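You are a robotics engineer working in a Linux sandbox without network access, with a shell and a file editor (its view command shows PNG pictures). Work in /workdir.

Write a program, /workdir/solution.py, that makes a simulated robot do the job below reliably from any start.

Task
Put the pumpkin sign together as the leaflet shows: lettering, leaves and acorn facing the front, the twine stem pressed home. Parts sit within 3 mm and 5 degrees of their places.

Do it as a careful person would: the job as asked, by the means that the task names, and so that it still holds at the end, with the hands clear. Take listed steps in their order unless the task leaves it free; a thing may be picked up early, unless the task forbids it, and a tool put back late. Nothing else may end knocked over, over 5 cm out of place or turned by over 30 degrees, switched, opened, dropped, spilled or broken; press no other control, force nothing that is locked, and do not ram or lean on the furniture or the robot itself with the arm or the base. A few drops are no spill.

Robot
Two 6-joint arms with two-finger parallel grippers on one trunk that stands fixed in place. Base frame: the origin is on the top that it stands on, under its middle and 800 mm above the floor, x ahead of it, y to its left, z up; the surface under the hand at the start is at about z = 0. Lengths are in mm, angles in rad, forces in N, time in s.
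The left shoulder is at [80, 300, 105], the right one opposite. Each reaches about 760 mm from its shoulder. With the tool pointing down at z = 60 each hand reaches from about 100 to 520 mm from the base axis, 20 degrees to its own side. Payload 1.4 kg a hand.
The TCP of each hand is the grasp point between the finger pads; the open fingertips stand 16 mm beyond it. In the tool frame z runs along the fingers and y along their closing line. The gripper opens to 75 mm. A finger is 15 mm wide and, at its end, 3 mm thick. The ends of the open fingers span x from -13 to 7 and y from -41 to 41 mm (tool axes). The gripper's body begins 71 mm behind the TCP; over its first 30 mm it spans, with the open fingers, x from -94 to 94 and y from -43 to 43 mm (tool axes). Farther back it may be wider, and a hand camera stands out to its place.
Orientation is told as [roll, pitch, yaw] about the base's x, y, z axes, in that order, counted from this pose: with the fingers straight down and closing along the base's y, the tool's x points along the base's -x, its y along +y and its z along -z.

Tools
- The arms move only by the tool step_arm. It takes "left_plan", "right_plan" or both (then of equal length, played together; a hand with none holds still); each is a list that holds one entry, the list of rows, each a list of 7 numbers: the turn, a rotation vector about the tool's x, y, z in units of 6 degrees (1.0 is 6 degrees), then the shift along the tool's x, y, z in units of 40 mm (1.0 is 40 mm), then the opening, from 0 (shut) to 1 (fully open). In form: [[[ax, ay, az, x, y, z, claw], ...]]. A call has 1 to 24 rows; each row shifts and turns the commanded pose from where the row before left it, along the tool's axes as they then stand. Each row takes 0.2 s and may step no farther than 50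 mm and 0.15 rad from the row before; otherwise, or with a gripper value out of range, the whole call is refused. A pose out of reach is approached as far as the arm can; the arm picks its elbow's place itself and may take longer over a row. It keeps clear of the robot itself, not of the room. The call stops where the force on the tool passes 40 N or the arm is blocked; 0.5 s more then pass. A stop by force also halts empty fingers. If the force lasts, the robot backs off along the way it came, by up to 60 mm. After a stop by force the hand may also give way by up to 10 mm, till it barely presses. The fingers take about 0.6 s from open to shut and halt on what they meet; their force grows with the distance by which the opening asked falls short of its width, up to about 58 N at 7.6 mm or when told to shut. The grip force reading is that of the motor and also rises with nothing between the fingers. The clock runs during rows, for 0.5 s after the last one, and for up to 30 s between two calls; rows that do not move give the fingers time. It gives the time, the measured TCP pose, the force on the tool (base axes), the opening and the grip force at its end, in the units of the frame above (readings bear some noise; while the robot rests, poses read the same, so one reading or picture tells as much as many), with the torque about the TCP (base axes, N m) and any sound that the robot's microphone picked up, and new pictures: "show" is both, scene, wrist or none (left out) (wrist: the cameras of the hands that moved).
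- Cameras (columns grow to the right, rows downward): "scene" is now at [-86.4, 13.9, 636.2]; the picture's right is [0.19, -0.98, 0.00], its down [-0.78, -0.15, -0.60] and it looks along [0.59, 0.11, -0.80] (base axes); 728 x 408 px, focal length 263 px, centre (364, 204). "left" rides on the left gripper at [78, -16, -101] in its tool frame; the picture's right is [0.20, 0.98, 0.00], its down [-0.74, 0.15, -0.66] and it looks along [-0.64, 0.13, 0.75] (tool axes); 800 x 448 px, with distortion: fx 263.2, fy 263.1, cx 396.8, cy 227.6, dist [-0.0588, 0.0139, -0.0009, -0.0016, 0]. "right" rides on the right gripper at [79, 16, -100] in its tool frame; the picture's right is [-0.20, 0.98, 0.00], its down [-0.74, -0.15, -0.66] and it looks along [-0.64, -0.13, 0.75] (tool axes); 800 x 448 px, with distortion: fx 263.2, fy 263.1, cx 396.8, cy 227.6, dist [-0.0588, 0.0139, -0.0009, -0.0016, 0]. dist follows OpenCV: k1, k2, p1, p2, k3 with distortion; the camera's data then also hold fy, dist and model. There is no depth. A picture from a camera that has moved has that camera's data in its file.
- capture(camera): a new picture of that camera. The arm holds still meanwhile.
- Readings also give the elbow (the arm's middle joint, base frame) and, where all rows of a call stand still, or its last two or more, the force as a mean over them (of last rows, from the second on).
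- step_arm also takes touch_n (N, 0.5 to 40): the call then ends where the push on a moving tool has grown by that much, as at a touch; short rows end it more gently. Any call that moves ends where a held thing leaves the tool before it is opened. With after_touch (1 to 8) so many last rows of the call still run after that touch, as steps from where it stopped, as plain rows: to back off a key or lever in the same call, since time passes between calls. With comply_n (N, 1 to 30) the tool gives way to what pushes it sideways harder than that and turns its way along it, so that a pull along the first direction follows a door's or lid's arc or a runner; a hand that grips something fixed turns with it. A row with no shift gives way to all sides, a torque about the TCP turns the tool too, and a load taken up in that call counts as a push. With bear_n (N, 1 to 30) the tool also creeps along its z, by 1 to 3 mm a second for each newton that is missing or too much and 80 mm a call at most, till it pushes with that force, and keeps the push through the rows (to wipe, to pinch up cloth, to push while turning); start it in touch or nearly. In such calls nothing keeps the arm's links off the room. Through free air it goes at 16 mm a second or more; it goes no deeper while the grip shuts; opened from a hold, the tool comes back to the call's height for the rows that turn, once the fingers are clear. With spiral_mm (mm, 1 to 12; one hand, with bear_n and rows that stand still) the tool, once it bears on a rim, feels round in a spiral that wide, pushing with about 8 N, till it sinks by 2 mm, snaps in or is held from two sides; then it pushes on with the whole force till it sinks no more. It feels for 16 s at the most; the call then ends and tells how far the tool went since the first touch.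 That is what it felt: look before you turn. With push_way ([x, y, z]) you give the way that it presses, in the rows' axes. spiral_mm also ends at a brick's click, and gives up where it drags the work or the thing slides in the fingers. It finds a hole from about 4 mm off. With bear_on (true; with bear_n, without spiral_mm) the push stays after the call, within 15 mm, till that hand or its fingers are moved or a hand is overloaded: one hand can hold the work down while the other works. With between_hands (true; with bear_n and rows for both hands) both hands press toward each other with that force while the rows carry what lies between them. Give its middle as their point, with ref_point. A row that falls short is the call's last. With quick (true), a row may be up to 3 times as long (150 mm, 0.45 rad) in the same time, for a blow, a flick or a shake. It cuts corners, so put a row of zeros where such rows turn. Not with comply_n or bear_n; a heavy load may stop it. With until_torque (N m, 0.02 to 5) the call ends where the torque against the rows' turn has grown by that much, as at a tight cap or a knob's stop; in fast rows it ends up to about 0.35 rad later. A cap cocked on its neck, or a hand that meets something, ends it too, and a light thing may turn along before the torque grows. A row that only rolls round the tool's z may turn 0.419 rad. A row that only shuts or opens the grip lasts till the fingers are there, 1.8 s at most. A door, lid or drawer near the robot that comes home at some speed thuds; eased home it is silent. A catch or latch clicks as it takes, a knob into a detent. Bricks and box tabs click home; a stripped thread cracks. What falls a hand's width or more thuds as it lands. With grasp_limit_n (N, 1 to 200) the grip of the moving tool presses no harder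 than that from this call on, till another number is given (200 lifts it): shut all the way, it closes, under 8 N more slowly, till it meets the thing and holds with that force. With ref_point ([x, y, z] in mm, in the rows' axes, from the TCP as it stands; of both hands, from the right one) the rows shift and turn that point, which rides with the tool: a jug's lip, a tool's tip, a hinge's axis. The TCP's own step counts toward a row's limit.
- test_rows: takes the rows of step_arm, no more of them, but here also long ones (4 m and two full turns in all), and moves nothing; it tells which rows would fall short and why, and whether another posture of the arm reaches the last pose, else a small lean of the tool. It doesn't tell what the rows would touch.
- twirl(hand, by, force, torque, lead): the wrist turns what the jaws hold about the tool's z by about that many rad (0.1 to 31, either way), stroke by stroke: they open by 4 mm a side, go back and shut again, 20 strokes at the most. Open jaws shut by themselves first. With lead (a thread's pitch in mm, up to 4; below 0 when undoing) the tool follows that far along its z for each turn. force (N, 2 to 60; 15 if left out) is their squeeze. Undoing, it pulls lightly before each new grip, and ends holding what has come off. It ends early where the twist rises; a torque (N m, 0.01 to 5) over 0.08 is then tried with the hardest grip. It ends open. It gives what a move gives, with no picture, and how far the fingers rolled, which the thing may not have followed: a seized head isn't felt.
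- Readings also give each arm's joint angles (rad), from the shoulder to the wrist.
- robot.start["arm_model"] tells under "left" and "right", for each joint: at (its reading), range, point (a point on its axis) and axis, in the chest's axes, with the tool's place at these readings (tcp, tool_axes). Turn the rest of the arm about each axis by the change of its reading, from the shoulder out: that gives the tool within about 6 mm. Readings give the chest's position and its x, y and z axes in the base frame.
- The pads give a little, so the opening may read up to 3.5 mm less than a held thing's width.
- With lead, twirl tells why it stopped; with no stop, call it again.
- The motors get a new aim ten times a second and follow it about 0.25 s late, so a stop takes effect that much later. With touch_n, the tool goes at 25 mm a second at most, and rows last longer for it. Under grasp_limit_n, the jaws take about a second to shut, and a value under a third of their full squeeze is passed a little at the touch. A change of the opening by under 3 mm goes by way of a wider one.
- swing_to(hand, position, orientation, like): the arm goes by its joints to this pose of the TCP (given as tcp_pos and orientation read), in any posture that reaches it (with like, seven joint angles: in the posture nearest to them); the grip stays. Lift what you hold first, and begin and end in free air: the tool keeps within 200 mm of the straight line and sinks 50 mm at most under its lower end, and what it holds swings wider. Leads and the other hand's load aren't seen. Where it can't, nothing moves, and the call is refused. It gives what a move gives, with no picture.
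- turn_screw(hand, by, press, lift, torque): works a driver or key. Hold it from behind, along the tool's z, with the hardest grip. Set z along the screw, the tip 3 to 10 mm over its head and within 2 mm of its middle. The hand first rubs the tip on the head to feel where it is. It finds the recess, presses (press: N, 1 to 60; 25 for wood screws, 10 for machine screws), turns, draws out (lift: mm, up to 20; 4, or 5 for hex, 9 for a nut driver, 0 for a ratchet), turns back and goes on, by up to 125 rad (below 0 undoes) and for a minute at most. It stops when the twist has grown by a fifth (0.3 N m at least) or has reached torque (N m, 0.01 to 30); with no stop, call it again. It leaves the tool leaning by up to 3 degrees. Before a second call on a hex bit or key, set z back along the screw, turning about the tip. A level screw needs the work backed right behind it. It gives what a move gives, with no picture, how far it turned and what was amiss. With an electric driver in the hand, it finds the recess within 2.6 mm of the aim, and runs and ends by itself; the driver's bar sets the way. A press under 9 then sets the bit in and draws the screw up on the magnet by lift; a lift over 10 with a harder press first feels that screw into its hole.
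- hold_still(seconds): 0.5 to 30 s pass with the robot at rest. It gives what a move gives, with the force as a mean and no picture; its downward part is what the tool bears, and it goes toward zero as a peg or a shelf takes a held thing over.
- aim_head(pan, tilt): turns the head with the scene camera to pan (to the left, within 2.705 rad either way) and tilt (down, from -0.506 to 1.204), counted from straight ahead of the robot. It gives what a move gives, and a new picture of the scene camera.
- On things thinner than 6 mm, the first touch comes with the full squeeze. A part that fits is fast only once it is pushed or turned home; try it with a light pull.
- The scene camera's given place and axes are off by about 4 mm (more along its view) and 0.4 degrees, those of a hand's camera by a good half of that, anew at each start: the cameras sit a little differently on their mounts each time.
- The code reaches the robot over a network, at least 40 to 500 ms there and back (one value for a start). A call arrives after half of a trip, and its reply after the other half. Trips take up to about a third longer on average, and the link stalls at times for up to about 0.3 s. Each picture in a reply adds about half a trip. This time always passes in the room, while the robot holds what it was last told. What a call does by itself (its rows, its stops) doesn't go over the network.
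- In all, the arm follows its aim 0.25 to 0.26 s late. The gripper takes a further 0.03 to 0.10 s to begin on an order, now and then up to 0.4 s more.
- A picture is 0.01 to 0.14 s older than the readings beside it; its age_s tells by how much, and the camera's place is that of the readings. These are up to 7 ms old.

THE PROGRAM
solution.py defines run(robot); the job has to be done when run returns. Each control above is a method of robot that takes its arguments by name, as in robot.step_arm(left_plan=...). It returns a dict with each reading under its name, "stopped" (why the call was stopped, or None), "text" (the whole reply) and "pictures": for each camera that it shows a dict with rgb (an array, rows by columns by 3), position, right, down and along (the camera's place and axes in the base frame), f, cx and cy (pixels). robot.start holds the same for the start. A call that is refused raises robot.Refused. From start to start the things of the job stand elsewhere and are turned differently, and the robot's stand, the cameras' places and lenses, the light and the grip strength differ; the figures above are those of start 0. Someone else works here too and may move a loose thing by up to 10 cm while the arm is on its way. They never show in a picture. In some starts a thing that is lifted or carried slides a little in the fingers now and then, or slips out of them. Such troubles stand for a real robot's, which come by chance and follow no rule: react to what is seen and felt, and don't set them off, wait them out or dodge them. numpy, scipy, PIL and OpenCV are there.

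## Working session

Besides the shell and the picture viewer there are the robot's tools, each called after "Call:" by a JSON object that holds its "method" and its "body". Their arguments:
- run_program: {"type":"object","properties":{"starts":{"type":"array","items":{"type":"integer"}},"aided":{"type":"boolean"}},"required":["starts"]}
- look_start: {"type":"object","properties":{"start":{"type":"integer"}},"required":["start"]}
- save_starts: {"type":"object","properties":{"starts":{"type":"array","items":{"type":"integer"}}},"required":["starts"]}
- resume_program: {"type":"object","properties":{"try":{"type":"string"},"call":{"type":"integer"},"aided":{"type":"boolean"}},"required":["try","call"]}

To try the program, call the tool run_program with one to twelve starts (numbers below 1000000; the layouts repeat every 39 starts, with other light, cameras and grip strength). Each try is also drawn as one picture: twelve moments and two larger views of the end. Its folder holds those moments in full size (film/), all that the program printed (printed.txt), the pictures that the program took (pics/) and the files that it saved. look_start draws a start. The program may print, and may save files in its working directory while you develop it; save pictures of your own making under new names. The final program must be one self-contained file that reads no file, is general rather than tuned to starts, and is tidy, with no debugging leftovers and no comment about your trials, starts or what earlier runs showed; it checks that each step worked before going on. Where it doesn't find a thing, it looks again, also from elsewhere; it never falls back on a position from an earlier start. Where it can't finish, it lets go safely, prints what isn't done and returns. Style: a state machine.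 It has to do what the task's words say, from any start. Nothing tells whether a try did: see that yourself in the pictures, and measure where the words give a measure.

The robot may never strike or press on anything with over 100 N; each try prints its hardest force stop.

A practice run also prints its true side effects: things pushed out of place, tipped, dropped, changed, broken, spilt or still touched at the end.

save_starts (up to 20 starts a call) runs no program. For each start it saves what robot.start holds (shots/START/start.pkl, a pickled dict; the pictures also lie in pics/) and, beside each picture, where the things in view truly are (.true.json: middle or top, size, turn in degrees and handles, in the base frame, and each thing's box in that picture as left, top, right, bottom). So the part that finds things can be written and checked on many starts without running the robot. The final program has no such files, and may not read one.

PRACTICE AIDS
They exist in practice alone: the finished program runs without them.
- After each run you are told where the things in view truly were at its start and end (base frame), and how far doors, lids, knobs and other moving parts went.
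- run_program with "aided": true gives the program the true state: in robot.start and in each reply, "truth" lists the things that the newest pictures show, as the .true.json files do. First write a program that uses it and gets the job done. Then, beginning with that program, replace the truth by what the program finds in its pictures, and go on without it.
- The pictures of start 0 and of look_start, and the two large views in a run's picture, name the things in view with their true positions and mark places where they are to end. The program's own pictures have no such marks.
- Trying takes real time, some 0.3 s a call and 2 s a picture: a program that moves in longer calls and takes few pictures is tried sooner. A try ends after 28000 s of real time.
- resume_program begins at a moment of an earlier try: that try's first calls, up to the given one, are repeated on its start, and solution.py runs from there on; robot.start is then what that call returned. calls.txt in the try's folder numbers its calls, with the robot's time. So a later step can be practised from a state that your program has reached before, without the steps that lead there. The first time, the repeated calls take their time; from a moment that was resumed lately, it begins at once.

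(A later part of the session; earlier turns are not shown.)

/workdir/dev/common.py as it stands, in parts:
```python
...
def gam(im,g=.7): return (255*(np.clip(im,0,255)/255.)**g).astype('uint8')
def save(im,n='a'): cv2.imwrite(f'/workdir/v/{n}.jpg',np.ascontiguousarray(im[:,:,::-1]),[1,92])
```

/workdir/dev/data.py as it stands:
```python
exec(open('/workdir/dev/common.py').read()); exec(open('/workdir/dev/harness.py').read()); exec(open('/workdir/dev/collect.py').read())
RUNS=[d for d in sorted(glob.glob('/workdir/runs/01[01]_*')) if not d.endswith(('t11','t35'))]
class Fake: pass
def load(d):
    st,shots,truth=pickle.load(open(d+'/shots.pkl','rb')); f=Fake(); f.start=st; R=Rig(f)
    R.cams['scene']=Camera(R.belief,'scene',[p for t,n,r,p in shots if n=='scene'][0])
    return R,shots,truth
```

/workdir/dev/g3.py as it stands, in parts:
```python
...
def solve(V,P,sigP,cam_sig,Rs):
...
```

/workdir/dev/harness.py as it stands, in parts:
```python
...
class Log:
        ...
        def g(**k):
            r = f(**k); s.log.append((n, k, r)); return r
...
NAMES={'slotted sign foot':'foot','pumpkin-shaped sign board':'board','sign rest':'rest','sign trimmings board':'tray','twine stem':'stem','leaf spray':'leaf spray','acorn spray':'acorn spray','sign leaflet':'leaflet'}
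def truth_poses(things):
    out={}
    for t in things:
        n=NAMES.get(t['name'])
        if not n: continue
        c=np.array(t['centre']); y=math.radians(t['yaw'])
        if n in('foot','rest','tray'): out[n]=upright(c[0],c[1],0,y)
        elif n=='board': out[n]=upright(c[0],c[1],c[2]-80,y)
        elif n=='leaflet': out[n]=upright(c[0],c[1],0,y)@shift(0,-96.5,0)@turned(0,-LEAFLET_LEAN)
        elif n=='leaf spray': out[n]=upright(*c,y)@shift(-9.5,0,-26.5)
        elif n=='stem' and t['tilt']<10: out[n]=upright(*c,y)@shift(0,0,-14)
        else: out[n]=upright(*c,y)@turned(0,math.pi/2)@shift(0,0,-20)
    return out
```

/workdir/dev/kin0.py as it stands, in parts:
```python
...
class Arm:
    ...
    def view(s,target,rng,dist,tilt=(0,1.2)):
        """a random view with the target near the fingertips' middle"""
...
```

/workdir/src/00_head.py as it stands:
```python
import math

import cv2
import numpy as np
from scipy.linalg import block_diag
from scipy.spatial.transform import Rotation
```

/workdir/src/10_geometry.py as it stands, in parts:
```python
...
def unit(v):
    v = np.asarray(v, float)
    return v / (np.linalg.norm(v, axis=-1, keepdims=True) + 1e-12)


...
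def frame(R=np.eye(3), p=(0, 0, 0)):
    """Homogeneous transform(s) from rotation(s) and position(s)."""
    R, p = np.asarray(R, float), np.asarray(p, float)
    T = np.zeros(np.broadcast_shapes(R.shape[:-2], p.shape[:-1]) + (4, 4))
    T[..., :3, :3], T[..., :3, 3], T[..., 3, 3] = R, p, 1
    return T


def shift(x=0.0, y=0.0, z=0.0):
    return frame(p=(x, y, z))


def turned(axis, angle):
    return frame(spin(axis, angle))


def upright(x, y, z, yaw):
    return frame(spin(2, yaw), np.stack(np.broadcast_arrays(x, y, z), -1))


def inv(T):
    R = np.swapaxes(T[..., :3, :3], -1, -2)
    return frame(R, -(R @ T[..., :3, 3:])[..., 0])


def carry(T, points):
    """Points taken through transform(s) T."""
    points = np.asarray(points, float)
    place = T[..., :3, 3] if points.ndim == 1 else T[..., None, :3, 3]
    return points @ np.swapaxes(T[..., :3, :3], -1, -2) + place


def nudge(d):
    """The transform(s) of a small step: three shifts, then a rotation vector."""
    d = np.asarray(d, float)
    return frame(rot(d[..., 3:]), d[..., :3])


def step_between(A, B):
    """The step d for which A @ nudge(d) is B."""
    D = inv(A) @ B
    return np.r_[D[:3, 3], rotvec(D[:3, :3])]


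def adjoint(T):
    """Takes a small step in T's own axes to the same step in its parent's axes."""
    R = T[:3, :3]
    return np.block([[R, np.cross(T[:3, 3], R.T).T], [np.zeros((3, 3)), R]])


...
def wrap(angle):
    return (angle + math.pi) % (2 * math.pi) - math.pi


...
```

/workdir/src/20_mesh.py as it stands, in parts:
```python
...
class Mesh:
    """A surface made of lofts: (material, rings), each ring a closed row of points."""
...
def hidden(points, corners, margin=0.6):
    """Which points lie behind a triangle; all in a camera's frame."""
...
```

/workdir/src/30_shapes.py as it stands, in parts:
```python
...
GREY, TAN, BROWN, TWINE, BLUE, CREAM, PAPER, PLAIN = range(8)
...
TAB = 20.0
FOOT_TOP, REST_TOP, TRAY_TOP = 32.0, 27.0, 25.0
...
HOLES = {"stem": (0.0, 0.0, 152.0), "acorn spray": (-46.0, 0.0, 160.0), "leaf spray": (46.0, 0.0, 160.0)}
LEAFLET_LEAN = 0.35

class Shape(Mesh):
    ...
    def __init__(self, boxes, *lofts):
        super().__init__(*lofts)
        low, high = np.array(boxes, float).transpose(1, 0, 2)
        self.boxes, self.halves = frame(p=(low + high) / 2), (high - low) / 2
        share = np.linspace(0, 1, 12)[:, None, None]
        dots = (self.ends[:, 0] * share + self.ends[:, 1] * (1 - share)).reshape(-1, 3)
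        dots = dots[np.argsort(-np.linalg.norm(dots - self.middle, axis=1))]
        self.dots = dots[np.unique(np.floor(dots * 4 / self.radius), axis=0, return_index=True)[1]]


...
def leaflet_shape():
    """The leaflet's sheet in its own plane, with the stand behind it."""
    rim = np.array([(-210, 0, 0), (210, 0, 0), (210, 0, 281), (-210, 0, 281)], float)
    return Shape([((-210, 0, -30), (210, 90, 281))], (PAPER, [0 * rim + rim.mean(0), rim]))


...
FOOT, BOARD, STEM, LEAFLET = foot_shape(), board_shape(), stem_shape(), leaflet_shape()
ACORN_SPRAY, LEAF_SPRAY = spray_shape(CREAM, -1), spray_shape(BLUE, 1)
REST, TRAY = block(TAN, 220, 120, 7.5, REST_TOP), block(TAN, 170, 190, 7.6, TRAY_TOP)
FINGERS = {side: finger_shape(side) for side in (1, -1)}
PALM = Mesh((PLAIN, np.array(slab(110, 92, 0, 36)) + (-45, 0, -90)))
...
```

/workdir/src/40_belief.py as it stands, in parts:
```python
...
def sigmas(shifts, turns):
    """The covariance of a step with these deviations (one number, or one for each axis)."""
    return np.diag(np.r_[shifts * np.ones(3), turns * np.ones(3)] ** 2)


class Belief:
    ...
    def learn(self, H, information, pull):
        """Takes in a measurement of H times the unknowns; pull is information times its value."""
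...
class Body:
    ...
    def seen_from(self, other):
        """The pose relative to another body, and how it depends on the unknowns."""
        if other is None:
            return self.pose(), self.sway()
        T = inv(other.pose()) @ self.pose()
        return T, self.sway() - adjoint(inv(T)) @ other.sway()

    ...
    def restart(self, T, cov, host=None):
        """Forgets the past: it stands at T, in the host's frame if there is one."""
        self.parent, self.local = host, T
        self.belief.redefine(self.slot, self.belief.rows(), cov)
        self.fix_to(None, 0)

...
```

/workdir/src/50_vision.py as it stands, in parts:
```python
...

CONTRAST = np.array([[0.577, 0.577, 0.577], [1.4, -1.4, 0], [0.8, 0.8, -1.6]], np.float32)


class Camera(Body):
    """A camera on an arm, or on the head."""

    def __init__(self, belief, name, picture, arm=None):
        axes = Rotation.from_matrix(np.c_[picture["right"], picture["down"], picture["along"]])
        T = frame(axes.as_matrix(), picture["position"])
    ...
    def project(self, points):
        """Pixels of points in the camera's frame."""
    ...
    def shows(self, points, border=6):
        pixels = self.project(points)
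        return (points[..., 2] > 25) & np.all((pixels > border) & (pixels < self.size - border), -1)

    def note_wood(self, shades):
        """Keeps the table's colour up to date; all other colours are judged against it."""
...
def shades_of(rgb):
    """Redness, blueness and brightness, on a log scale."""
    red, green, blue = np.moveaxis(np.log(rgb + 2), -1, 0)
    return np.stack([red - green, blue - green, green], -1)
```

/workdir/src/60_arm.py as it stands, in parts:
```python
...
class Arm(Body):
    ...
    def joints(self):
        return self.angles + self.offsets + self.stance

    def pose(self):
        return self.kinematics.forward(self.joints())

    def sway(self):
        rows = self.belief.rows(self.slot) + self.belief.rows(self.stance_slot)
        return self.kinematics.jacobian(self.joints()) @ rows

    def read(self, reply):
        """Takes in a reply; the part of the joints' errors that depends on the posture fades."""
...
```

```bash
cd /workdir && python - <<'E'
s=open('src/50_vision.py').read()
s=s.replace('''CONTRAST = np.array([[0.577, 0.577, 0.577], [1.4, -1.4, 0], [0.8, 0.8, -1.6]], np.float32)
''','''CONTRAST = np.array([[0.577, 0.577, 0.577], [1.4, -1.4, 0], [0.8, 0.8, -1.6]], np.float32)

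# Redness and blueness against the table's, how far they may stray, and the range of brightness.
TINTS = {GREY: (-0.285, 0.24, 0.05, -0.7, 0.75), TAN: (-0.175, 0.02, 0.045, -0.5, 1.3),
         BROWN: (-0.03, 0.04, 0.05, -1.3, -0.15), TWINE: (-0.085, -0.105, 0.045, -0.8, 0.7),
         BLUE: (-0.63, 0.57, 0.15, -1.5, 0.5), CREAM: (-0.28, 0.185, 0.045, -0.3, 1.6),
         PAPER: (-0.295, 0.26, 0.05, 0.4, 1.6)}
''')
s+='''

def blurred(image, sigma):
    return cv2.GaussianBlur(image, (0, 0), sigma)


def sample(image, pixels):
    pixels = pixels.astype(np.float32)
    return cv2.remap(image, pixels[..., 0], pixels[..., 1], cv2.INTER_LINEAR)


class Marks:
    """Points on a mesh's visible edges, with their outward normals in the picture."""

    def __init__(self, view, mesh, T, spacing):
        camera = view.camera
        places, ways, faces, outline = mesh.edges(inv(T)[:3, 3], spacing / camera.focal[0])
        points, corners = carry(T, places), carry(T, mesh.corners)
        own = ~hidden(points, corners)
        keep = own & camera.shows(points)
        keep[keep] = ~view.blocked(points[keep])
        self.share = keep.sum() / max(own.sum(), 1)
        places, ways, faces, outline, points = (a[keep] for a in (places, ways, faces, outline, points))
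        pixels = camera.project(points)
        normals = unit(camera.project(carry(T, places + 0.1 * ways)) - pixels)[:, ::-1] * (1, -1)
        inward = camera.project(corners[faces].mean(1)) - pixels
        normals *= np.where(np.sum(normals * inward, 1) > 0, -1, 1)[:, None]
        beside = points + np.c_[normals, 0 * faces] * points[:, 2:] * 1.5 / camera.focal[0]
        free = outline & ~hidden(beside * 3, corners)
        keep = free | ~np.isin(mesh.materials[faces], (CREAM, BLUE))
        self.places, self.normals, self.free = places[keep], normals[keep], free[keep]
        self.materials, self.spacing = mesh.materials[faces][keep], spacing

    def slopes(self, camera, T):
        """How far each point moves along its normal, in pixels, for a step of the pose."""
        steps = np.diag([0.01] * 3 + [1e-4] * 3)
        moved = camera.project(carry(T @ nudge(steps), self.places)) - camera.project(carry(T, self.places))
        return np.sum(moved * self.normals, -1).T / steps.diagonal()


class View:
    """A picture, valid until the robot moves. Poses are in the camera's frame."""

    def __init__(self, camera, picture, room):
        rgb = picture["rgb"].astype(np.float32)
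        self.camera, self.room, self.random = camera, room, room.random
        self.image = blurred(rgb, 0.6) @ CONTRAST.T
        shades = shades_of(blurred(rgb, 0.8))
        camera.note_wood(shades)
        red, blue, bright = np.moveaxis(shades - camera.wood.astype(np.float32), -1, 0)
        tints = np.zeros((PLAIN + 1,) + red.shape, np.float32)
        for material, (redness, blueness, stray, dimmest, brightest) in TINTS.items():
            beyond = np.maximum(np.maximum(dimmest - bright, bright - brightest), 0) / 0.25
            tints[material] = np.exp(-(((red - redness) ** 2 + (blue - blueness) ** 2) / stray ** 2 + beyond ** 2) / 2)
        self.tints, self.levels = tints, {}
        self.meshes, self.balls = [], np.zeros((0, 4))

    def level(self, blur):
        """Edge directions (as doubled angles) and colour classes at one degree of blur."""
        if blur not in self.levels:
            image = blurred(self.image, blur * 0.8)
            slope = (cv2.Sobel(image, -1, 1, 0) + 1j * cv2.Sobel(image, -1, 0, 1)) * (0.5 + blur) / 8
            faint = 3 + 0.035 * image[..., 0]
            edges = np.sum(slope ** 2, -1) / (np.sum(np.abs(slope) ** 2, -1) + faint ** 2)
            edges[[0, -1]] = edges[:, [0, -1]] = 0
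            self.levels[blur] = edges, np.array([blurred(tint, blur * 0.7) for tint in self.tints])
        return self.levels[blur]

    def attend(self, subject):
        """Notes what may stand in front of the subject: the other things and the arms."""
        back, balls = inv(self.camera.pose()), []
        self.meshes = [(thing.shape, back @ thing.pose()) for thing in self.room.things.values()
                       if thing.known and thing is not subject]
        for arm in self.room.arms:
            T = back @ arm.pose()
            if arm is not subject:
                self.meshes += [(FINGERS[side], T @ shift(y=side * arm.width / 2)) for side in FINGERS] + [(PALM, T)]
            centres, radii = arm.balls(arm.joints(), arm.width)
            big = radii > 22
            balls.append(np.c_[carry(back, centres[big]), radii[big]])
        balls = np.concatenate(balls)
        self.balls = balls[np.linalg.norm(balls[:, :3], axis=1) > balls[:, 3] + 5]

    def blocked(self, points):
        ranges, rays = np.linalg.norm(points, axis=1), unit(points)
        along = rays @ self.balls[:, :3].T
        near = np.sum(self.balls[:, :3] ** 2, 1) - along ** 2 < self.balls[:, 3] ** 2
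        covered = (near & (along > 0) & (along < ranges[:, None])).any(1)
        for mesh, T in self.meshes:
            middle = carry(T, mesh.middle)
            reach = np.clip(rays @ middle, 0, ranges)
            near = ~covered & (np.linalg.norm(rays * reach[:, None] - middle, axis=1) < mesh.radius)
            if near.any():
                covered[near] = hidden(points[near], carry(T, mesh.corners))
        return covered

    def rate(self, marks, poses, blur):
        """How well the picture bears out the marks at each pose, as a length of edge in pixels."""
        edges, tints = self.level(blur)
        pixels = self.camera.project(carry(poses, marks.places)) + 0.5

        def cells(offset):
            columns, rows = np.moveaxis((pixels + offset * marks.normals).astype(int), -1, 0)
            return np.clip(rows, 0, edges.shape[0] - 1), np.clip(columns, 0, edges.shape[1] - 1)

        edge = np.maximum((edges[cells(0)] * (marks.normals @ (1, -1j)) ** 2).real, 0)
        inside, outside = (tints[(marks.materials, *cells(side * (blur + 1)))] for side in (-1, 1))
        coloured = marks.free & (marks.materials != PLAIN)
        worth = np.where(coloured, edge * (0.3 + 0.4 * inside) + 0.7 * inside - 0.5 * outside - 0.35, 0.7 * edge - 0.3)
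        return worth.sum(-1) * marks.spacing

    def search(self, mesh, T, cov, count=300, blurs=(4, 4, 4, 2, 2, 1)):
        """The best pose near T that a shrinking cloud of guesses finds, and its rating."""
        marks = Marks(self, mesh, T, max(2.0, 0.07 * self.camera.focal[0] * mesh.radius / np.linalg.norm(T[:3, 3])))
        if len(marks.places) < 8:
            return T, -math.inf
        slopes, prior = marks.slopes(self.camera, T), np.linalg.inv(cov)
        grip, best = slopes.T @ slopes / len(slopes), np.zeros((1, 6))
        for turn, blur in enumerate(blurs):
            spread = np.linalg.inv(prior + grip / (0.55 * blur) ** 2) if turn else cov * 1.5
            steps = self.random.normal(size=(count * (1 if turn else 3), 6)) @ np.linalg.cholesky(spread).T
            steps = np.r_[best, steps + best[self.random.integers(len(best), size=len(steps))]]
            rating = self.rate(marks, T @ nudge(steps), blur)
            rating -= np.sum(steps @ prior * steps, 1) * 0.003 * len(slopes) * marks.spacing
            best = steps[np.argsort(-rating)[:count // 25 + 1]]
        return T @ nudge(best[0]), rating.max()

    def offsets(self, marks, T, reach):
        """For each mark, how far along its normal the likeliest edge lies, and how clear that is."""
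        steps = np.arange(-reach - 1, reach + 1.01, 0.5)
        line = self.camera.project(carry(T, marks.places))[:, None] + steps[:, None] * marks.normals[:, None]
        aside = marks.normals[:, None, ::-1] * (1, -1)
        profile = sum(sample(self.image, line + k * aside) for k in (-1, 0, 1)) / 3
        slope = np.linalg.norm(profile[:, 2:] - profile[:, :-2], axis=2)
        before, peak, after, steps = slope[:, :-2], slope[:, 1:-1], slope[:, 2:], steps[2:-2]
        clear = peak / (2.5 + 0.02 * profile[:, 2:-2, 0])
        score = np.where((peak >= after) & (peak > before), np.sqrt(clear), 0) * np.exp(-(steps / reach) ** 2)
        for material in set(marks.materials[marks.free]) - {PLAIN}:
            some = marks.free & (marks.materials == material)
            inside, outside = (sample(self.tints[material], line[some, 2:-2] + side * marks.normals[some, None])
                               for side in (-2, 2))
            score[some] *= 1 + 0.7 * (inside - outside)
        pick = np.arange(len(score)), score.argmax(1)
        bend = np.minimum(before[pick] - 2 * peak[pick] + after[pick], -1e-6)
        offsets = steps[pick[1]] + np.clip(0.25 * (before[pick] - after[pick]) / bend, -0.25, 0.25)
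        return offsets, np.clip((clear[pick] - 0.7) / 1.5, 0, 1) * (score[pick] > 0)

    def fit(self, mesh, guess, T, cov, reaches=(4, 3, 3, 2, 2)):
        """Pulls the mesh from guess onto the picture's edges, held back by the prior (T, cov).

        Gives a Sighting, or None where too little of it is in sight.
        """
        prior = np.linalg.inv(cov)
        for reach in reaches:
            marks = Marks(self, mesh, guess, 2.0 if mesh.radius * 4 < np.linalg.norm(guess[:3, 3]) else 3.0)
            if len(marks.places) < 12:
                return None
            offsets, clear = self.offsets(marks, guess, reach)
            slopes = np.c_[marks.slopes(self.camera, guess), marks.free]
            behind, step = step_between(guess, T), np.zeros(7)
            for _ in range(3):
                misses = offsets - slopes @ step
                weights = clear / (1 + (misses / (0.3 * reach)) ** 2) * marks.spacing / 2.5
                information = (slopes.T * weights) @ slopes + np.diag([0] * 6 + [12])
                pull = (slopes.T * weights) @ offsets
                step = np.linalg.solve(information + block_diag(prior, 0), pull + np.r_[prior @ behind, 0])
            guess = guess @ nudge(step[:6])
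        swell = information[:6, 6] / information[6, 6]
        information, pull = information[:6, :6] - np.outer(swell, information[6, :6]), pull[:6] - swell * pull[6]
        support = np.mean((np.abs(offsets - slopes @ step) < 0.9) * np.minimum(2 * clear, 1))
        return Sighting(guess, information, pull - information @ step[:6], support,
                        float(self.rate(marks, guess, 1)), len(marks.places) * marks.spacing, marks.share)
'''
s=s.replace('''class Marks:''','''class Sighting(NamedTuple):
    """A fitted pose; support is the share of its edges that the picture shows where they belong."""
    pose: np.ndarray
    information: np.ndarray
    pull: np.ndarray
    support: float
    rating: float
    length: float
    share: float


class Marks:''')
open('src/50_vision.py','w').write(s)
h=open('src/00_head.py').read().replace('import math\n','import math\nfrom typing import NamedTuple\n'); open('src/00_head.py','w').write(h)
E
```

```text
(no output)
```

```bash
cd /workdir && cat >> src/50_vision.py <<'E'

    def track(self, body, mesh, need=0.5, guess=None):
        """Fits the mesh near where the body is expected and, if it is there, learns from it."""
        self.attend(body)
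        T, H = body.seen_from(self.camera)
        cov = body.belief.spread(H) + sigmas(0.1, 0.001)
        if guess is None:
            guess = self.search(mesh, T, cov)[0]
        sighting = self.fit(mesh, guess, T, cov)
        if sighting is None or sighting.support < need or sighting.rating < 0.05 * sighting.length:
            return None
        soften = np.linalg.inv(np.eye(6) + sighting.information @ sigmas(0.12, 0.002))
        pull = sighting.pull + sighting.information @ step_between(T, sighting.pose)
        body.belief.learn(H, soften @ sighting.information, soften @ pull)
        return sighting

    def spots(self, thing, count):
        """Points on the rays where the thing's colour gathers, the likeliest first."""
        habit, cell = HABITS[thing.name], 4
        x, y = np.meshgrid(np.arange(40, 720, cell), np.arange(-700, 700, cell), indexing="ij")
        places = np.stack([x, y, 0 * x + carry(habit.stances, habit.anchor)[:, 2].mean()], -1)
        points = carry(inv(self.camera.pose()), places)
        tint = sample(self.level(1)[1][habit.material], self.camera.project(points)) * self.camera.shows(points, 1)
        self.attend(thing)
        tint[tint > 0.1] *= ~self.blocked(points[tint > 0.1])
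        response = blurred(tint, 0.3 * habit.size / cell) - blurred(tint, 0.9 * habit.size / cell)
        window = np.ones((int(0.3 * habit.size / cell) * 2 + 1,) * 2)
        peaks = (response == cv2.dilate(response, window)) & (response > 0.04)
        return places[peaks][np.argsort(-response[peaks])[:count]]

    def guesses(self, thing, spots, finalists=10):
        """Tries the thing at the spots in all its stances. Gives (sighting, pose, covariance), best first."""
        habit, here = HABITS[thing.name], self.camera.pose()
        self.attend(thing)
        doubt, eye, seeds = thing.belief.spread(self.camera.sway()), here[:3, 3], []
        for spot, T in itertools.product(spots, habit.stances):
            anchor = carry(T, habit.anchor)
            place = eye + (spot - eye) * (anchor[2] - eye[2]) / (spot[2] - eye[2])
            T = frame(p=place - anchor) @ T
            own, common = adjoint(inv(T) @ frame(p=place)), adjoint(inv(T) @ here)
            own = own @ sigmas((0.15 * habit.size,) * 2 + (habit.rise,), (habit.tilt, habit.tilt, 0.2)) @ own.T
            cov = own + common @ doubt @ common.T
            seeds.append((self.search(thing.shape, inv(here) @ T, cov, 40, (4,))[1], T, own, cov))
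        found = []
        for _, T, own, cov in sorted(seeds, key=lambda seed: -seed[0])[:finalists]:
            start = inv(here) @ T
            sighting = self.fit(thing.shape, self.search(thing.shape, start, cov)[0], start, cov)
            if sighting:
                found.append((sighting, T, own))
        return sorted(found, key=lambda guess: -guess[0].rating)

    def discover(self, thing, spots, need=0.6):
        """Looks for the thing at the spots, whichever way it lies. Tells whether it is there."""
        for sighting, T, cov in self.guesses(thing, spots)[:1]:
            if sighting.support > need and sighting.rating > 0.2 * sighting.length and sighting.share > 0.4:
                found = self.camera.pose() @ sighting.pose
                anchor = HABITS[thing.name].anchor
                thing.restart(nearest_stance(T, found, anchor), cov)
                thing.known = bool(self.track(thing, thing.shape, need, sighting.pose))
                return thing.known
        return False


def nearest_stance(stance, T, anchor):
    """The stance, slid and turned on the table to where T is."""
    turn = T[:3, :3] @ stance[:3, :3].T
    stance = turned(2, math.atan2(turn[1, 0] - turn[0, 1], turn[0, 0] + turn[1, 1])) @ stance
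    return frame(p=(carry(T, anchor) - carry(stance, anchor)) * (1, 1, 0)) @ stance
E
python - <<'E'
s=open('/workdir/src/30_shapes.py').read()
s+='''

class Habit(NamedTuple):
    """How a thing shows from afar (colour, its middle and size) and the ways that it may lie."""
    material: int
    anchor: tuple
    size: float
    stances: np.ndarray
    rise: float = 0.3
    tilt: float = 0.002


def all_round(poses, yaws=np.arange(12) * math.pi / 6):
    return np.array([turned(2, yaw) @ T for T in poses for yaw in yaws])


def tumbled(shape, count=40):
    """The shape resting on the table in all manner of tilts."""
    k = np.arange(count) + 0.5
    poses = turned(0, np.arccos(1 - 2 * k / count)) @ turned(2, k * 2.39996)
    return [shift(z=-carry(T, shape.points)[:, 2].min()) @ T for T in poses]


HALF_TURN = np.arange(9) * math.pi / 9
HABITS = {
    "leaflet": Habit(PAPER, (0, 0, 140), 300, all_round([turned(0, -LEAFLET_LEAN)], (-1.8, -1.57, -1.3))),
    "tray": Habit(TAN, (0, 0, TRAY_TOP), 150, all_round([np.eye(4)], HALF_TURN - math.pi)),
    "rest": Habit(TAN, (0, 0, REST_TOP), 150, all_round([np.eye(4)], HALF_TURN - math.pi)),
    "foot": Habit(GREY, (0, 0, 25), 100, all_round([np.eye(4)], HALF_TURN - math.pi)),
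    "stem": Habit(TWINE, (0, 0, 22), 30, np.r_[all_round([shift(z=11.6) @ turned(0, 1.635)]),
                                              [shift(z=TRAY_TOP), shift(z=46) @ turned(0, math.pi)]], 2, 0.05),
    "acorn spray": Habit(CREAM, (-9, 0, 42), 50, all_round(tumbled(ACORN_SPRAY) + [shift(z=TRAY_TOP)]), 5, 0.22),
    "leaf spray": Habit(BLUE, (9, 0, 42), 50, all_round(tumbled(LEAF_SPRAY) + [shift(z=TRAY_TOP)]), 5, 0.22),
}
'''
open('/workdir/src/30_shapes.py','w').write(s)
h=open('/workdir/src/00_head.py').read().replace('import math\n','import itertools\nimport math\n'); open('/workdir/src/00_head.py','w').write(h)
E
cat >> dev/common.py <<'E'
def draw(view,rgb,things,z=2,crop=None,size=None,flip=True):
    im=cv2.resize(gam(rgb),None,fx=z,fy=z,interpolation=cv2.INTER_CUBIC); c=view.camera
    for t in things:
        if isinstance(t,tuple): mesh,T=t
        else:
            if not t.known: continue
            view.attend(t); mesh,T=t.shape,t.seen_from(c)[0]
        m=Marks(view,mesh,T,2.5/min(z,2)*1.5)
        for u in (c.project(carry(T,m.places))+.5)*z-.5: cv2.circle(im,(int(round(u[0])),int(round(u[1]))),1 if z>2 else 0,(0,255,0),-1)
    if crop is not None:
        u=np.clip(c.project(carry(inv(c.pose()),crop))*z,np.array(size)/2,np.array(im.shape[1::-1])-np.array(size)/2); im=cv2.getRectSubPix(im,size,(float(int(u[0])),float(int(u[1]))))
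    return np.ascontiguousarray(im[::-1,::-1]) if flip and c.parent else im
E
cat > dev/v1.py <<'E'
exec(open('/workdir/dev/data.py').read())
ims=[]
for d in RUNS:
    R,shots,truth=load(d); P=truth_poses(truth.values())
    tag,n,r,p=[s for s in shots if s[1]=='scene'][0]
    for a in R.arms: a.read(r)
    t0=time.time(); v=View(R.cams[n],p,R.room); line=d[-3:]
    for name in('leaflet','tray','rest','foot'):
        t=R.things[name]; g=v.guesses(t,v.spots(t,3))
        s=g[0][0]; ok=v.discover(t,v.spots(t,3)); e=step_between(P[name],t.pose())
        line+=' | %s %d s%.2f r%.2f %.2f e%.0f,%.0f,%.1f'%(name[:4],ok,s.support,s.rating/s.length,s.share,e[0],e[1],np.degrees(wrap(2*e[5])/2))
    print(line,'%.1fs'%(time.time()-t0))
    ims.append(draw(v,p['rgb'],R.things.values(),1.5,np.array([380,0,50.]),(560,330)))
save(grid_(ims,3))
E
python dev/v1.py
```

```text
t19 | leaf 1 s0.69 r0.45 1.00 e-0,19,-0.1 | tray 1 s0.96 r0.47 1.00 e-1,15,-0.2 | rest 1 s0.87 r0.28 1.00 e-5,17,0.2 | foot 1 s1.00 r0.59 1.00 e-7,-13,-0.0 3.7s
rt4 | leaf 1 s0.61 r0.52 1.00 e-11,11,0.1 | tray 1 s0.97 r0.56 1.00 e5,18,0.7 | rest 1 s0.74 r0.28 1.00 e-20,21,0.4 | foot 1 s0.92 r0.56 1.00 e12,-5,0.5 3.5s
rt1 | leaf 1 s0.70 r0.51 1.00 e-4,14,0.3 | tray 1 s0.52 r0.41 1.00 e1,9,0.4 | rest 0 s0.61 r0.23 1.00 e-16,16,-0.1 | foot 1 s0.91 r0.58 1.00 e-8,-1,0.5 4.3s
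t20 | leaf 1 s0.83 r0.43 1.00 e-1,9,-0.2 | tray 1 s0.99 r0.65 1.00 e-3,2,-0.5 | rest 1 s0.73 r0.33 0.73 e498,-139,84.5 | foot 1 s0.90 r0.63 1.00 e4,-7,-0.9 5.3s
t26 | leaf 1 s0.80 r0.49 1.00 e-6,5,-3.4 | tray 1 s0.85 r0.53 1.00 e-2,6,-0.1 | rest 1 s0.78 r0.33 0.72 e502,98,-77.2 | foot 1 s0.98 r0.62 1.00 e4,8,-0.1 4.3s
t27 | leaf 1 s0.69 r0.44 1.00 e6,5,-0.2 | tray 1 s0.97 r0.59 1.00 e4,4,-0.3 | rest 1 s0.76 r0.24 1.00 e5,1,0.1 | foot 1 s0.92 r0.52 1.00 e-4,3,0.6 4.3s
t33 | leaf 1 s0.74 r0.48 1.00 e-6,18,0.6 | tray 1 s0.85 r0.46 1.00 e15,19,0.2 | rest 1 s0.79 r0.29 1.00 e-2,10,0.1 | foot 1 s0.99 r0.63 1.00 e8,4,0.6 4.7s
rt6 | leaf 1 s0.77 r0.52 1.00 e3,3,0.0 | tray 1 s0.95 r0.61 1.00 e6,1,0.7 | rest 1 s0.83 r0.28 1.00 e2,1,0.3 | foot 1 s0.98 r0.53 1.00 e4,2,-0.1 4.7s
rt8 | leaf 1 s0.62 r0.44 1.00 e16,15,0.4 | tray 1 s0.62 r0.45 1.00 e28,3,0.8 | rest 1 s0.69 r0.27 0.71 e383,240,-40.1 | foot 1 s0.99 r0.56 1.00 e-9,14,-0.4 4.5s
rt9 | leaf 1 s0.86 r0.54 1.00 e101,28,5.1 | tray 0 s0.56 r0.52 1.00 e26,14,0.0 | rest 1 s0.84 r0.34 1.00 e6,11,-0.0 | foot 1 s0.98 r0.58 1.00 e-12,-9,0.1 6.5s
```

View /workdir/v/a.jpg

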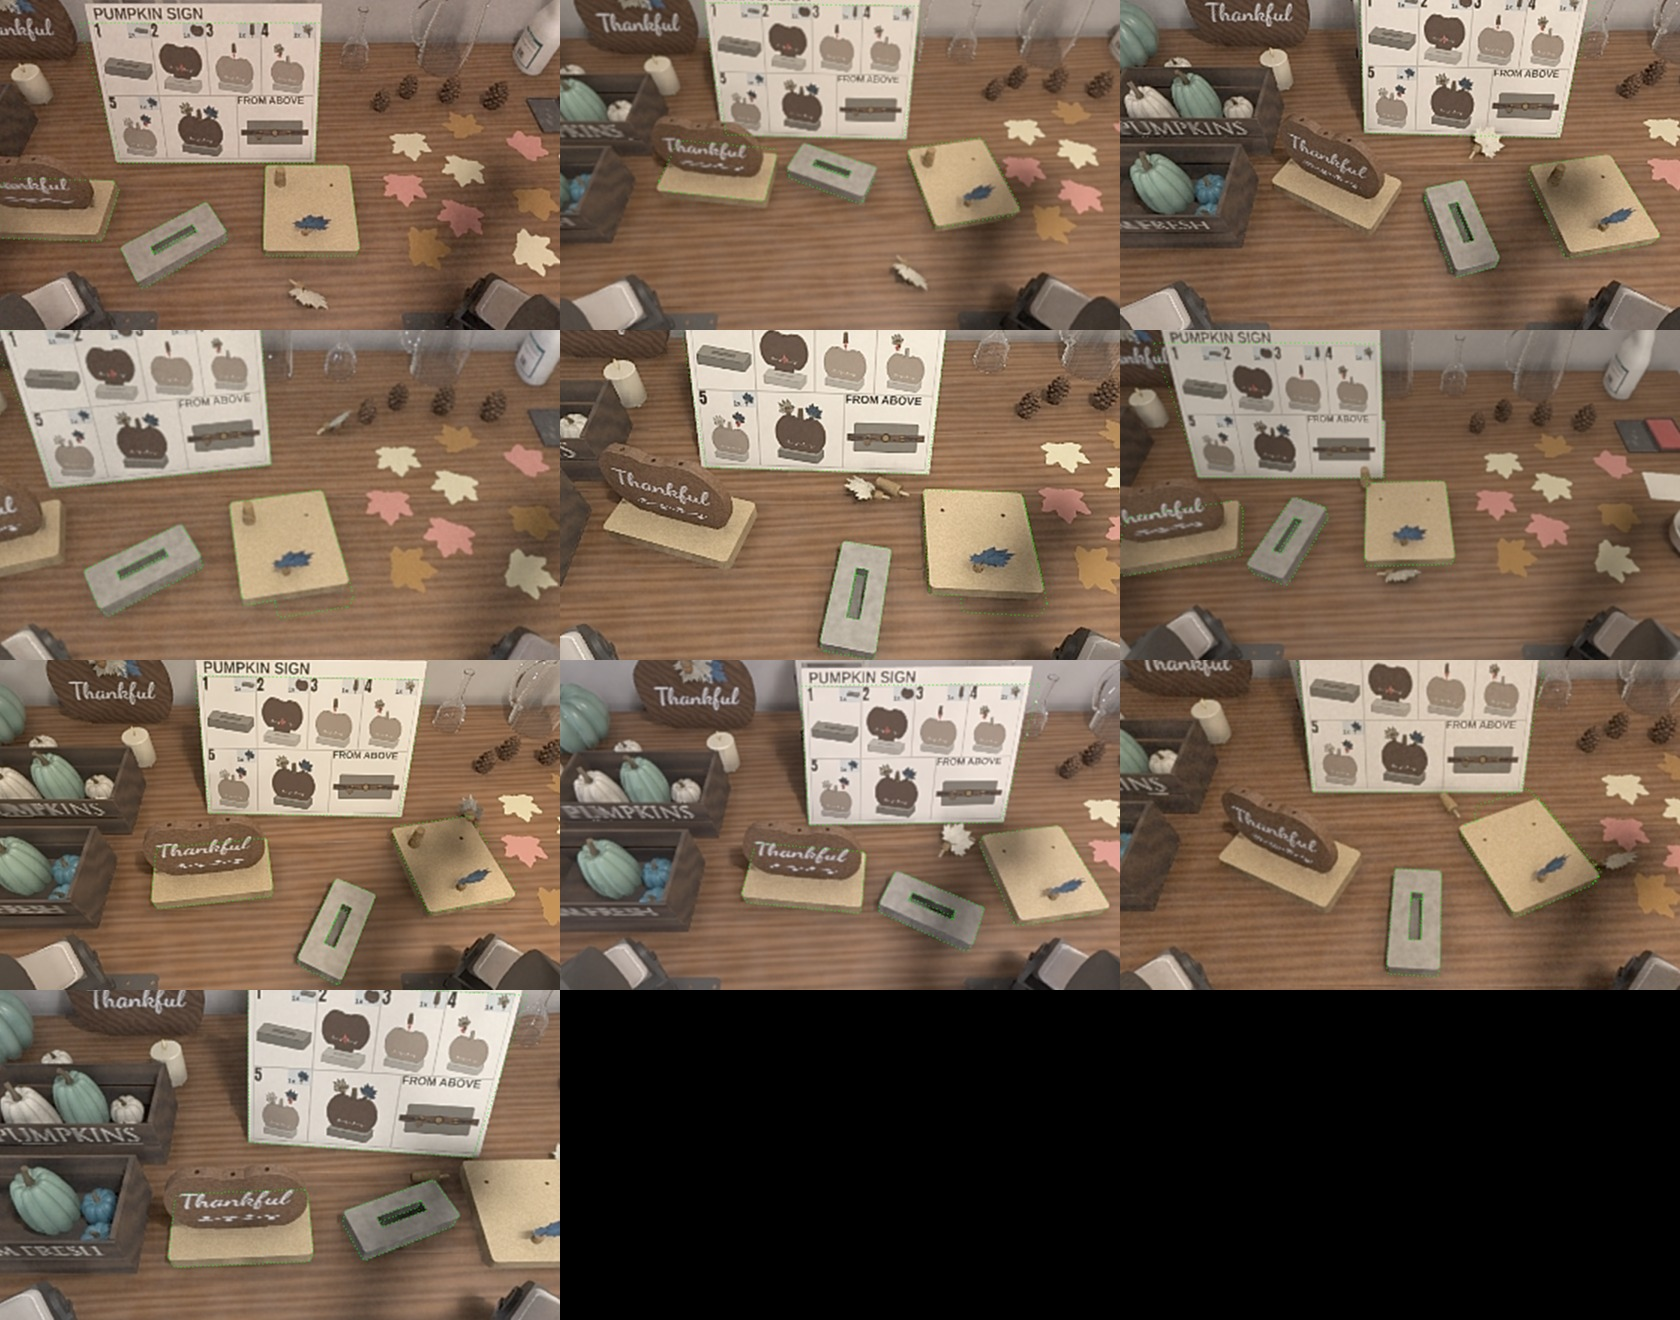

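```bash
cd /workdir && cat > dev/v2.py <<'E'
exec(open('/workdir/dev/data.py').read())
from scipy.optimize import minimize
V=[]
for d in RUNS:
    R,shots,truth=load(d); P=truth_poses(truth.values())
    tag,n,r,p=[s for s in shots if s[1]=='scene'][0]
    for a in R.arms: a.read(r)
    v=View(R.cams[n],p,R.room)
    for name in('foot','tray'):
        t=R.things[name]; t.restart(P[name],sigmas((.5,.5,.2),(.001,.001,.008))); t.known=True; v.track(t,t.shape)
    tr=truth['sign leaflet']; V.append((v,upright(tr['centre'][0],tr['centre'][1],0,math.radians(tr['yaw'])))); v.attend(None); v.meshes=[]
print(tr)
def f(x,blur):
    w,h,lean,y,z=x; rim=np.array([(-w/2,0,0),(w/2,0,0),(w/2,0,h),(-w/2,0,h)]); m=Mesh((PAPER,[0*rim+rim.mean(0),rim])); s=0
    for v,T in V:
        C=inv(v.camera.pose())@T@shift(0,y,z)@turned(0,-lean/100); k=Marks(v,m,C,3); s+=v.rate(k,C,blur)/len(k.places)/3
    return -s/len(V)
x=np.array([420,290,45,-96,0.])
for b in(4,2,1):
    r=minimize(f,x,args=(b,),method='Nelder-Mead',options=dict(initial_simplex=np.r_[[x],x+np.eye(5)*b*3],maxfev=250)); x=r.x; print(x,r.fun)
E
python dev/v2.py
```

```text
{'name': 'sign leaflet', 'centre': [521.0, -63.0, 133.0], 'size': [420.0, 193.0, 265.0], 'yaw': -100.0, 'tilt': 0, 'foot_top_z': [0.0, 265.0]}
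[418.222 300.529  51.209 -97.913   6.297] -0.5671046107297226
[421.992 302.859  53.921 -95.139   3.147] -0.5951413002224819
[423.391 301.616  53.921 -94.684   2.172] -0.5690835527855856
```

```bash
cd /workdir && python - <<'E'
s=open('src/30_shapes.py').read()
s=s.replace("LEAFLET_LEAN = 0.35","LEAFLET_LEAN = 0.535")
s=s.replace("(210, 0, 281), (-210, 0, 281)], float)","(210, 0, 303), (-210, 0, 303)], float)").replace("((-210, 0, -30), (210, 90, 281))","((-210, 0, -30), (210, 166, 303))")
s=s.replace('''        self.boxes, self.halves''','''        self.lofts = lofts
        self.boxes, self.halves''')
s=s.replace('''FINGERS = {side''','''LADEN_REST = Mesh(*REST.lofts, (BROWN, np.array(BOARD.lofts[0][1]) + (REST_TOP - TAB) * Z))
FINGERS = {side''')
s=s.replace('''    material: int
    anchor''','''    mesh: Mesh
    material: int
    anchor''')
s=s.replace('''Habit(PAPER, (0, 0, 140), 300, all_round([turned(0, -LEAFLET_LEAN)], (-1.8, -1.57, -1.3)))''','''Habit(LEAFLET, PAPER, (0, 0, 150), 300,
                     all_round([shift(z=3) @ turned(0, -LEAFLET_LEAN)], (-1.8, -1.57, -1.3)), 4, 0.015)''')
s=s.replace("Habit(TAN, (0, 0, TRAY_TOP)","Habit(TRAY, TAN, (0, 0, 20)").replace("Habit(TAN, (0, 0, REST_TOP), 150, all_round([np.eye(4)], HALF_TURN - math.pi))","Habit(LADEN_REST, TAN, (0, -25, 20), 130, all_round([np.eye(4)], HALF_TURN - math.pi))")
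s=s.replace("Habit(GREY,","Habit(FOOT, GREY,").replace("Habit(TWINE,","Habit(STEM, TWINE,").replace("Habit(CREAM,","Habit(ACORN_SPRAY, CREAM,").replace("Habit(BLUE,","Habit(LEAF_SPRAY, BLUE,")
open('src/30_shapes.py','w').write(s)
s=open('src/50_vision.py').read()
s=s.replace("self.search(thing.shape, inv(here)","self.search(habit.mesh, inv(here)").replace("self.fit(thing.shape, self.search(thing.shape,","self.fit(habit.mesh, self.search(habit.mesh,")
s=s.replace('''                found = self.camera.pose() @ sighting.pose
                anchor = HABITS[thing.name].anchor
                thing.restart(nearest_stance(T, found, anchor), cov)
                thing.known = bool(self.track(thing, thing.shape, need, sighting.pose))''','''                habit = HABITS[thing.name]
                thing.restart(nearest_stance(T, self.camera.pose() @ sighting.pose, habit.anchor), cov)
                thing.known = bool(self.track(thing, habit.mesh, need, sighting.pose))''')
open('src/50_vision.py','w').write(s)
E
sed -i "s/shift(0,-96.5,0)/shift(0,-96,3)/" dev/harness.py; sed -i "s/for name in('leaflet','tray','rest','foot')/for name in('foot','tray','rest','leaflet')/" dev/v1.py; python dev/v1.py
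```

```text
t19 | foot 1 s1.00 r0.58 1.00 e-6,-6,-0.1 | tray 1 s0.96 r0.44 1.00 e1,9,-0.1 | rest 1 s0.94 r0.35 0.95 e-0,9,0.1 | leaf 1 s1.00 r0.67 1.00 e3,4,0.6 4.7s
rt4 | foot 1 s0.91 r0.57 1.00 e9,1,0.6 | tray 1 s0.97 r0.57 1.00 e7,19,0.7 | rest 1 s0.88 r0.38 1.00 e-9,2,0.5 | leaf 1 s0.96 r0.66 1.00 e-4,-7,1.5 4.4s
rt1 | foot 1 s0.91 r0.57 1.00 e-4,-6,0.4 | tray 1 s0.94 r0.47 1.00 e-5,4,0.4 | rest 1 s0.85 r0.31 1.00 e-7,-1,-0.3 | leaf 1 s0.97 r0.67 1.00 e-7,-1,-0.4 4.2s
t20 | foot 1 s0.90 r0.62 1.00 e3,3,-0.9 | tray 1 s0.99 r0.63 1.00 e-1,-4,-0.5 | rest 1 s0.94 r0.30 0.85 e-2,-1,-0.2 | leaf 1 s1.00 r0.70 1.00 e3,-6,0.8 4.6s
t26 | foot 1 s0.98 r0.61 1.00 e-1,6,-0.1 | tray 1 s0.96 r0.53 1.00 e0,-2,-0.1 | rest 1 s0.93 r0.32 1.00 e-3,-1,-0.8 | leaf 1 s1.00 r0.72 1.00 e-0,-18,-2.1 4.4s
t27 | foot 1 s0.92 r0.49 1.00 e2,6,0.4 | tray 1 s0.97 r0.57 1.00 e4,-1,-0.3 | rest 1 s0.84 r0.31 0.94 e3,-2,-0.1 | leaf 1 s0.93 r0.66 1.00 e3,-0,1.1 4.9s
t33 | foot 1 s1.00 r0.64 1.00 e1,6,0.5 | tray 1 s0.88 r0.44 1.00 e14,17,0.3 | rest 1 s0.92 r0.38 1.00 e-4,5,0.4 | leaf 1 s1.00 r0.56 1.00 e-3,-3,0.2 5.1s
rt6 | foot 1 s0.97 r0.53 1.00 e4,-1,-0.0 | tray 1 s0.95 r0.60 1.00 e3,-2,0.7 | rest 1 s0.95 r0.41 1.00 e1,-1,0.3 | leaf 1 s1.00 r0.80 1.00 e1,-4,-0.8 5.4s
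rt8 | foot 1 s0.99 r0.56 1.00 e-2,5,-0.4 | tray 1 s0.81 r0.40 1.00 e6,-2,-0.3 | rest 1 s0.91 r0.24 1.00 e2,7,-0.3 | leaf 1 s1.00 r0.63 1.00 e6,-1,-0.4 4.1s
rt9 | foot 1 s0.97 r0.59 1.00 e-3,-5,-0.1 | tray 1 s0.82 r0.53 1.00 e1,4,-0.4 | rest 1 s0.93 r0.42 1.00 e-3,2,-0.4 | leaf 1 s1.00 r0.82 1.00 e96,2,3.4 3.8s
```

```bash
cd /workdir && python - <<'E'
exec(open('/workdir/dev/data.py').read())
for d in RUNS:
    n=d.split('start')[1]
    if n not in('9','4','33','19'): continue
    R,shots,truth=load(d); t0=R.robot.start['truth']; t0=t0['things'] if isinstance(t0,dict) else t0
    for t in t0:
        if NAMES.get(t['name']) in('tray','leaflet'): print(n,t['name'],t['centre'],t['size'],t['yaw'],truth[t['name']]['centre'],truth[t['name']]['yaw'])
    tag,n,r,p=[s for s in shots if s[1]=='scene'][0]; print(p['f'],p['cx'],p['cy'],p.get('dist'),p['position'])
E
ls runs/011_start9
```

```text
19 sign leaflet [504.0, 138.0, 133.0] [420.0, 193.0, 265.0] -90.0 [504.0, 138.0, 133.0] -90.0
253.0 364.0 204.0 None [-87.7   0.1 633. ]
4 sign trimmings board [354.0, -251.0, 13.0] [170.0, 190.0, 25.0] -80.0 [354.0, -251.0, 13.0] -80.0
243.5 364.0 204.0 None [-87.8   0.1 632.8]
33 sign trimmings board [302.0, -330.0, 13.0] [170.0, 190.0, 25.0] -79.0 [302.0, -330.0, 13.0] -79.0
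248.1 364.0 204.0 None [-87.8   0.  632.9]
9 sign trimmings board [280.0, -398.0, 13.0] [170.0, 190.0, 25.0] -89.0 [280.0, -398.0, 13.0] -89.0
289.5 364.0 204.0 None [-87.8  -0.  633. ]
calls.txt
film
film.png
pics
printed.txt
shots.pkl
solution.py
```

```bash
cd /workdir && python - <<'E'
exec(open('/workdir/dev/data.py').read())
for f in glob.glob('shots/9/pics/*true.json'):
    j=json.load(open(f)); j=j['things'] if isinstance(j,dict) else j
    print([(t['centre'],t['yaw']) for t in j if t['name']=='sign leaflet'])
for d in RUNS:
    R,shots,truth=load(d); P=truth_poses(truth.values())
    tag,n,r,p=[s for s in shots if s[1]=='scene'][0]
    for a in R.arms: a.read(r)
    c=R.cams[n]; c0=c.pose(); v=View(c,p,R.room); line=d[-3:]
    for name in('foot','tray','rest','leaflet'):
        t=R.things[name]; v.discover(t,v.spots(t,3))
    for name in('foot','tray','rest','leaflet'):
        t=R.things[name]; line+=' %s'%(t.pose()-P[name])[:2,3].round(0)
    print(line,step_between(c0,c.pose())*[1,1,1,57,57,57],np.sqrt(np.diag(R.belief.spread(R.things['tray'].sway())))[:2].round(1))
E
```

```text
[]
[]
[]
t19 [ 7. -1.] [ 6. -1.] [ 7. -1.] [ 5. -3.] [ 0.03  -1.776 -1.947 -0.253 -0.007  0.023] [4.9 4.8]
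rt4 [2. 5.] [12. -3.] [-1.  8.] [-4.  5.] [-0.467 -0.329  0.123 -0.015  0.345 -0.281] [5.5 5.2]
rt1 [0. 6.] [0. 6.] [1. 7.] [-1.  7.] [-0.111 -0.588 -0.587 -0.083  0.096 -0.079] [5.3 5.2]
t20 [-4.  0.] [-5. -1.] [-2.  0.] [-6. -4.] [-0.072 -0.996 -1.539  0.088  0.033 -0.029] [4.8 4.6]
t26 [-4.  2.] [-4. -2.] [-1.  3.] [-20.   0.] [-0.553  1.145  2.835 -0.529  0.412 -0.33 ] [5.1 4.7]
t27 [-2. -3.] [-1. -3.] [-1. -3.] [-1. -3.] [ 0.27  -3.478 -5.65   0.188 -0.11   0.086] [5.  4.9]
t33 [2. 2.] [12. -7.] [1. 4.] [-1.  3.] [-0.312 -1.476 -1.062 -0.353  0.314 -0.247] [5.5 5.3]
rt6 [-2. -2.] [-2. -3.] [-2. -1.] [-5. -1.] [ 0.146  0.593  0.997 -0.016 -0.089  0.069] [5.4 5.3]
rt8 [ 1. -2.] [-336.  205.] [ 4. -4.] [-1. -5.] [ 0.32  -3.244 -4.649 -0.092 -0.235  0.189] [1. 1.]
rt9 [-1.  2.] [-0.  1.] [0. 3.] [-13. -95.] [ 0.481 -0.147  1.433 -0.689 -0.339  0.234] [5.3 5.1]
```

```bash
cd /workdir && python - <<'E'
exec(open('/workdir/dev/data.py').read())
ims=[]
for d in RUNS:
    if d[-3:] not in('rt4','t33','rt8','rt9'): continue
    R,shots,truth=load(d); P=truth_poses(truth.values())
    tag,n,r,p=[s for s in shots if s[1]=='scene'][0]
    for a in R.arms: a.read(r)
    c=R.cams[n]; c0=c.pose(); v=View(c,p,R.room); line=d[-3:]
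    for name in('foot','rest','leaflet'):
        t=R.things[name]; v.discover(t,v.spots(t,3))
    t=R.things['tray']; sp=v.spots(t,3); g=v.guesses(t,sp); print(sp.round(),[(round(s.rating),round(s.support,2),(c.pose()@s.pose-P['tray'])[:3,3].round()) for s,_,_ in g[:4]])
    v.attend(t)
    ims+=[draw(v,p['rgb'],[(TRAY,g[0][0].pose)],4,P['tray'][:3,3],(420,380)),draw(v,p['rgb'],[(TRAY,inv(c.pose())@P['tray'])],4,P['tray'][:3,3],(420,380))]
save(grid_(ims,4))
E
```

```text
[[ 368. -248.   20.]
 [ 300.  220.   20.]] [(113, np.float32(0.79), array([ 7., -1., -3.])), (107, np.float32(0.96), array([10., -1., -5.])), (106, np.float32(0.96), array([ 9., -1., -4.])), (105, np.float32(0.96), array([ 9., -1., -4.]))]
[[ 312. -320.   20.]
 [ 220.  128.   20.]] [(76, np.float32(0.95), array([-0.,  7., -0.])), (72, np.float32(0.7), array([ 2., -6.,  0.])), (70, np.float32(0.59), array([ 7., -0., -2.])), (58, np.float32(0.81), array([ 8., -4., -2.]))]
[[ 344. -204.   20.]] [(96, np.float32(0.98), array([-1., -3., -0.])), (94, np.float32(0.98), array([-1., -3., -1.])), (94, np.float32(0.98), array([-1., -3., -1.])), (93, np.float32(0.98), array([-1., -3., -1.]))]
[[ 300. -392.   20.]
 [ 188.   80.   20.]] [(122, np.float32(0.9), array([-1., -0.,  1.])), (119, np.float32(0.9), array([-1., -0.,  1.])), (105, np.float32(0.79), array([ -0., -13.,   0.])), (102, np.float32(0.77), array([ -0., -13.,   0.]))]
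```

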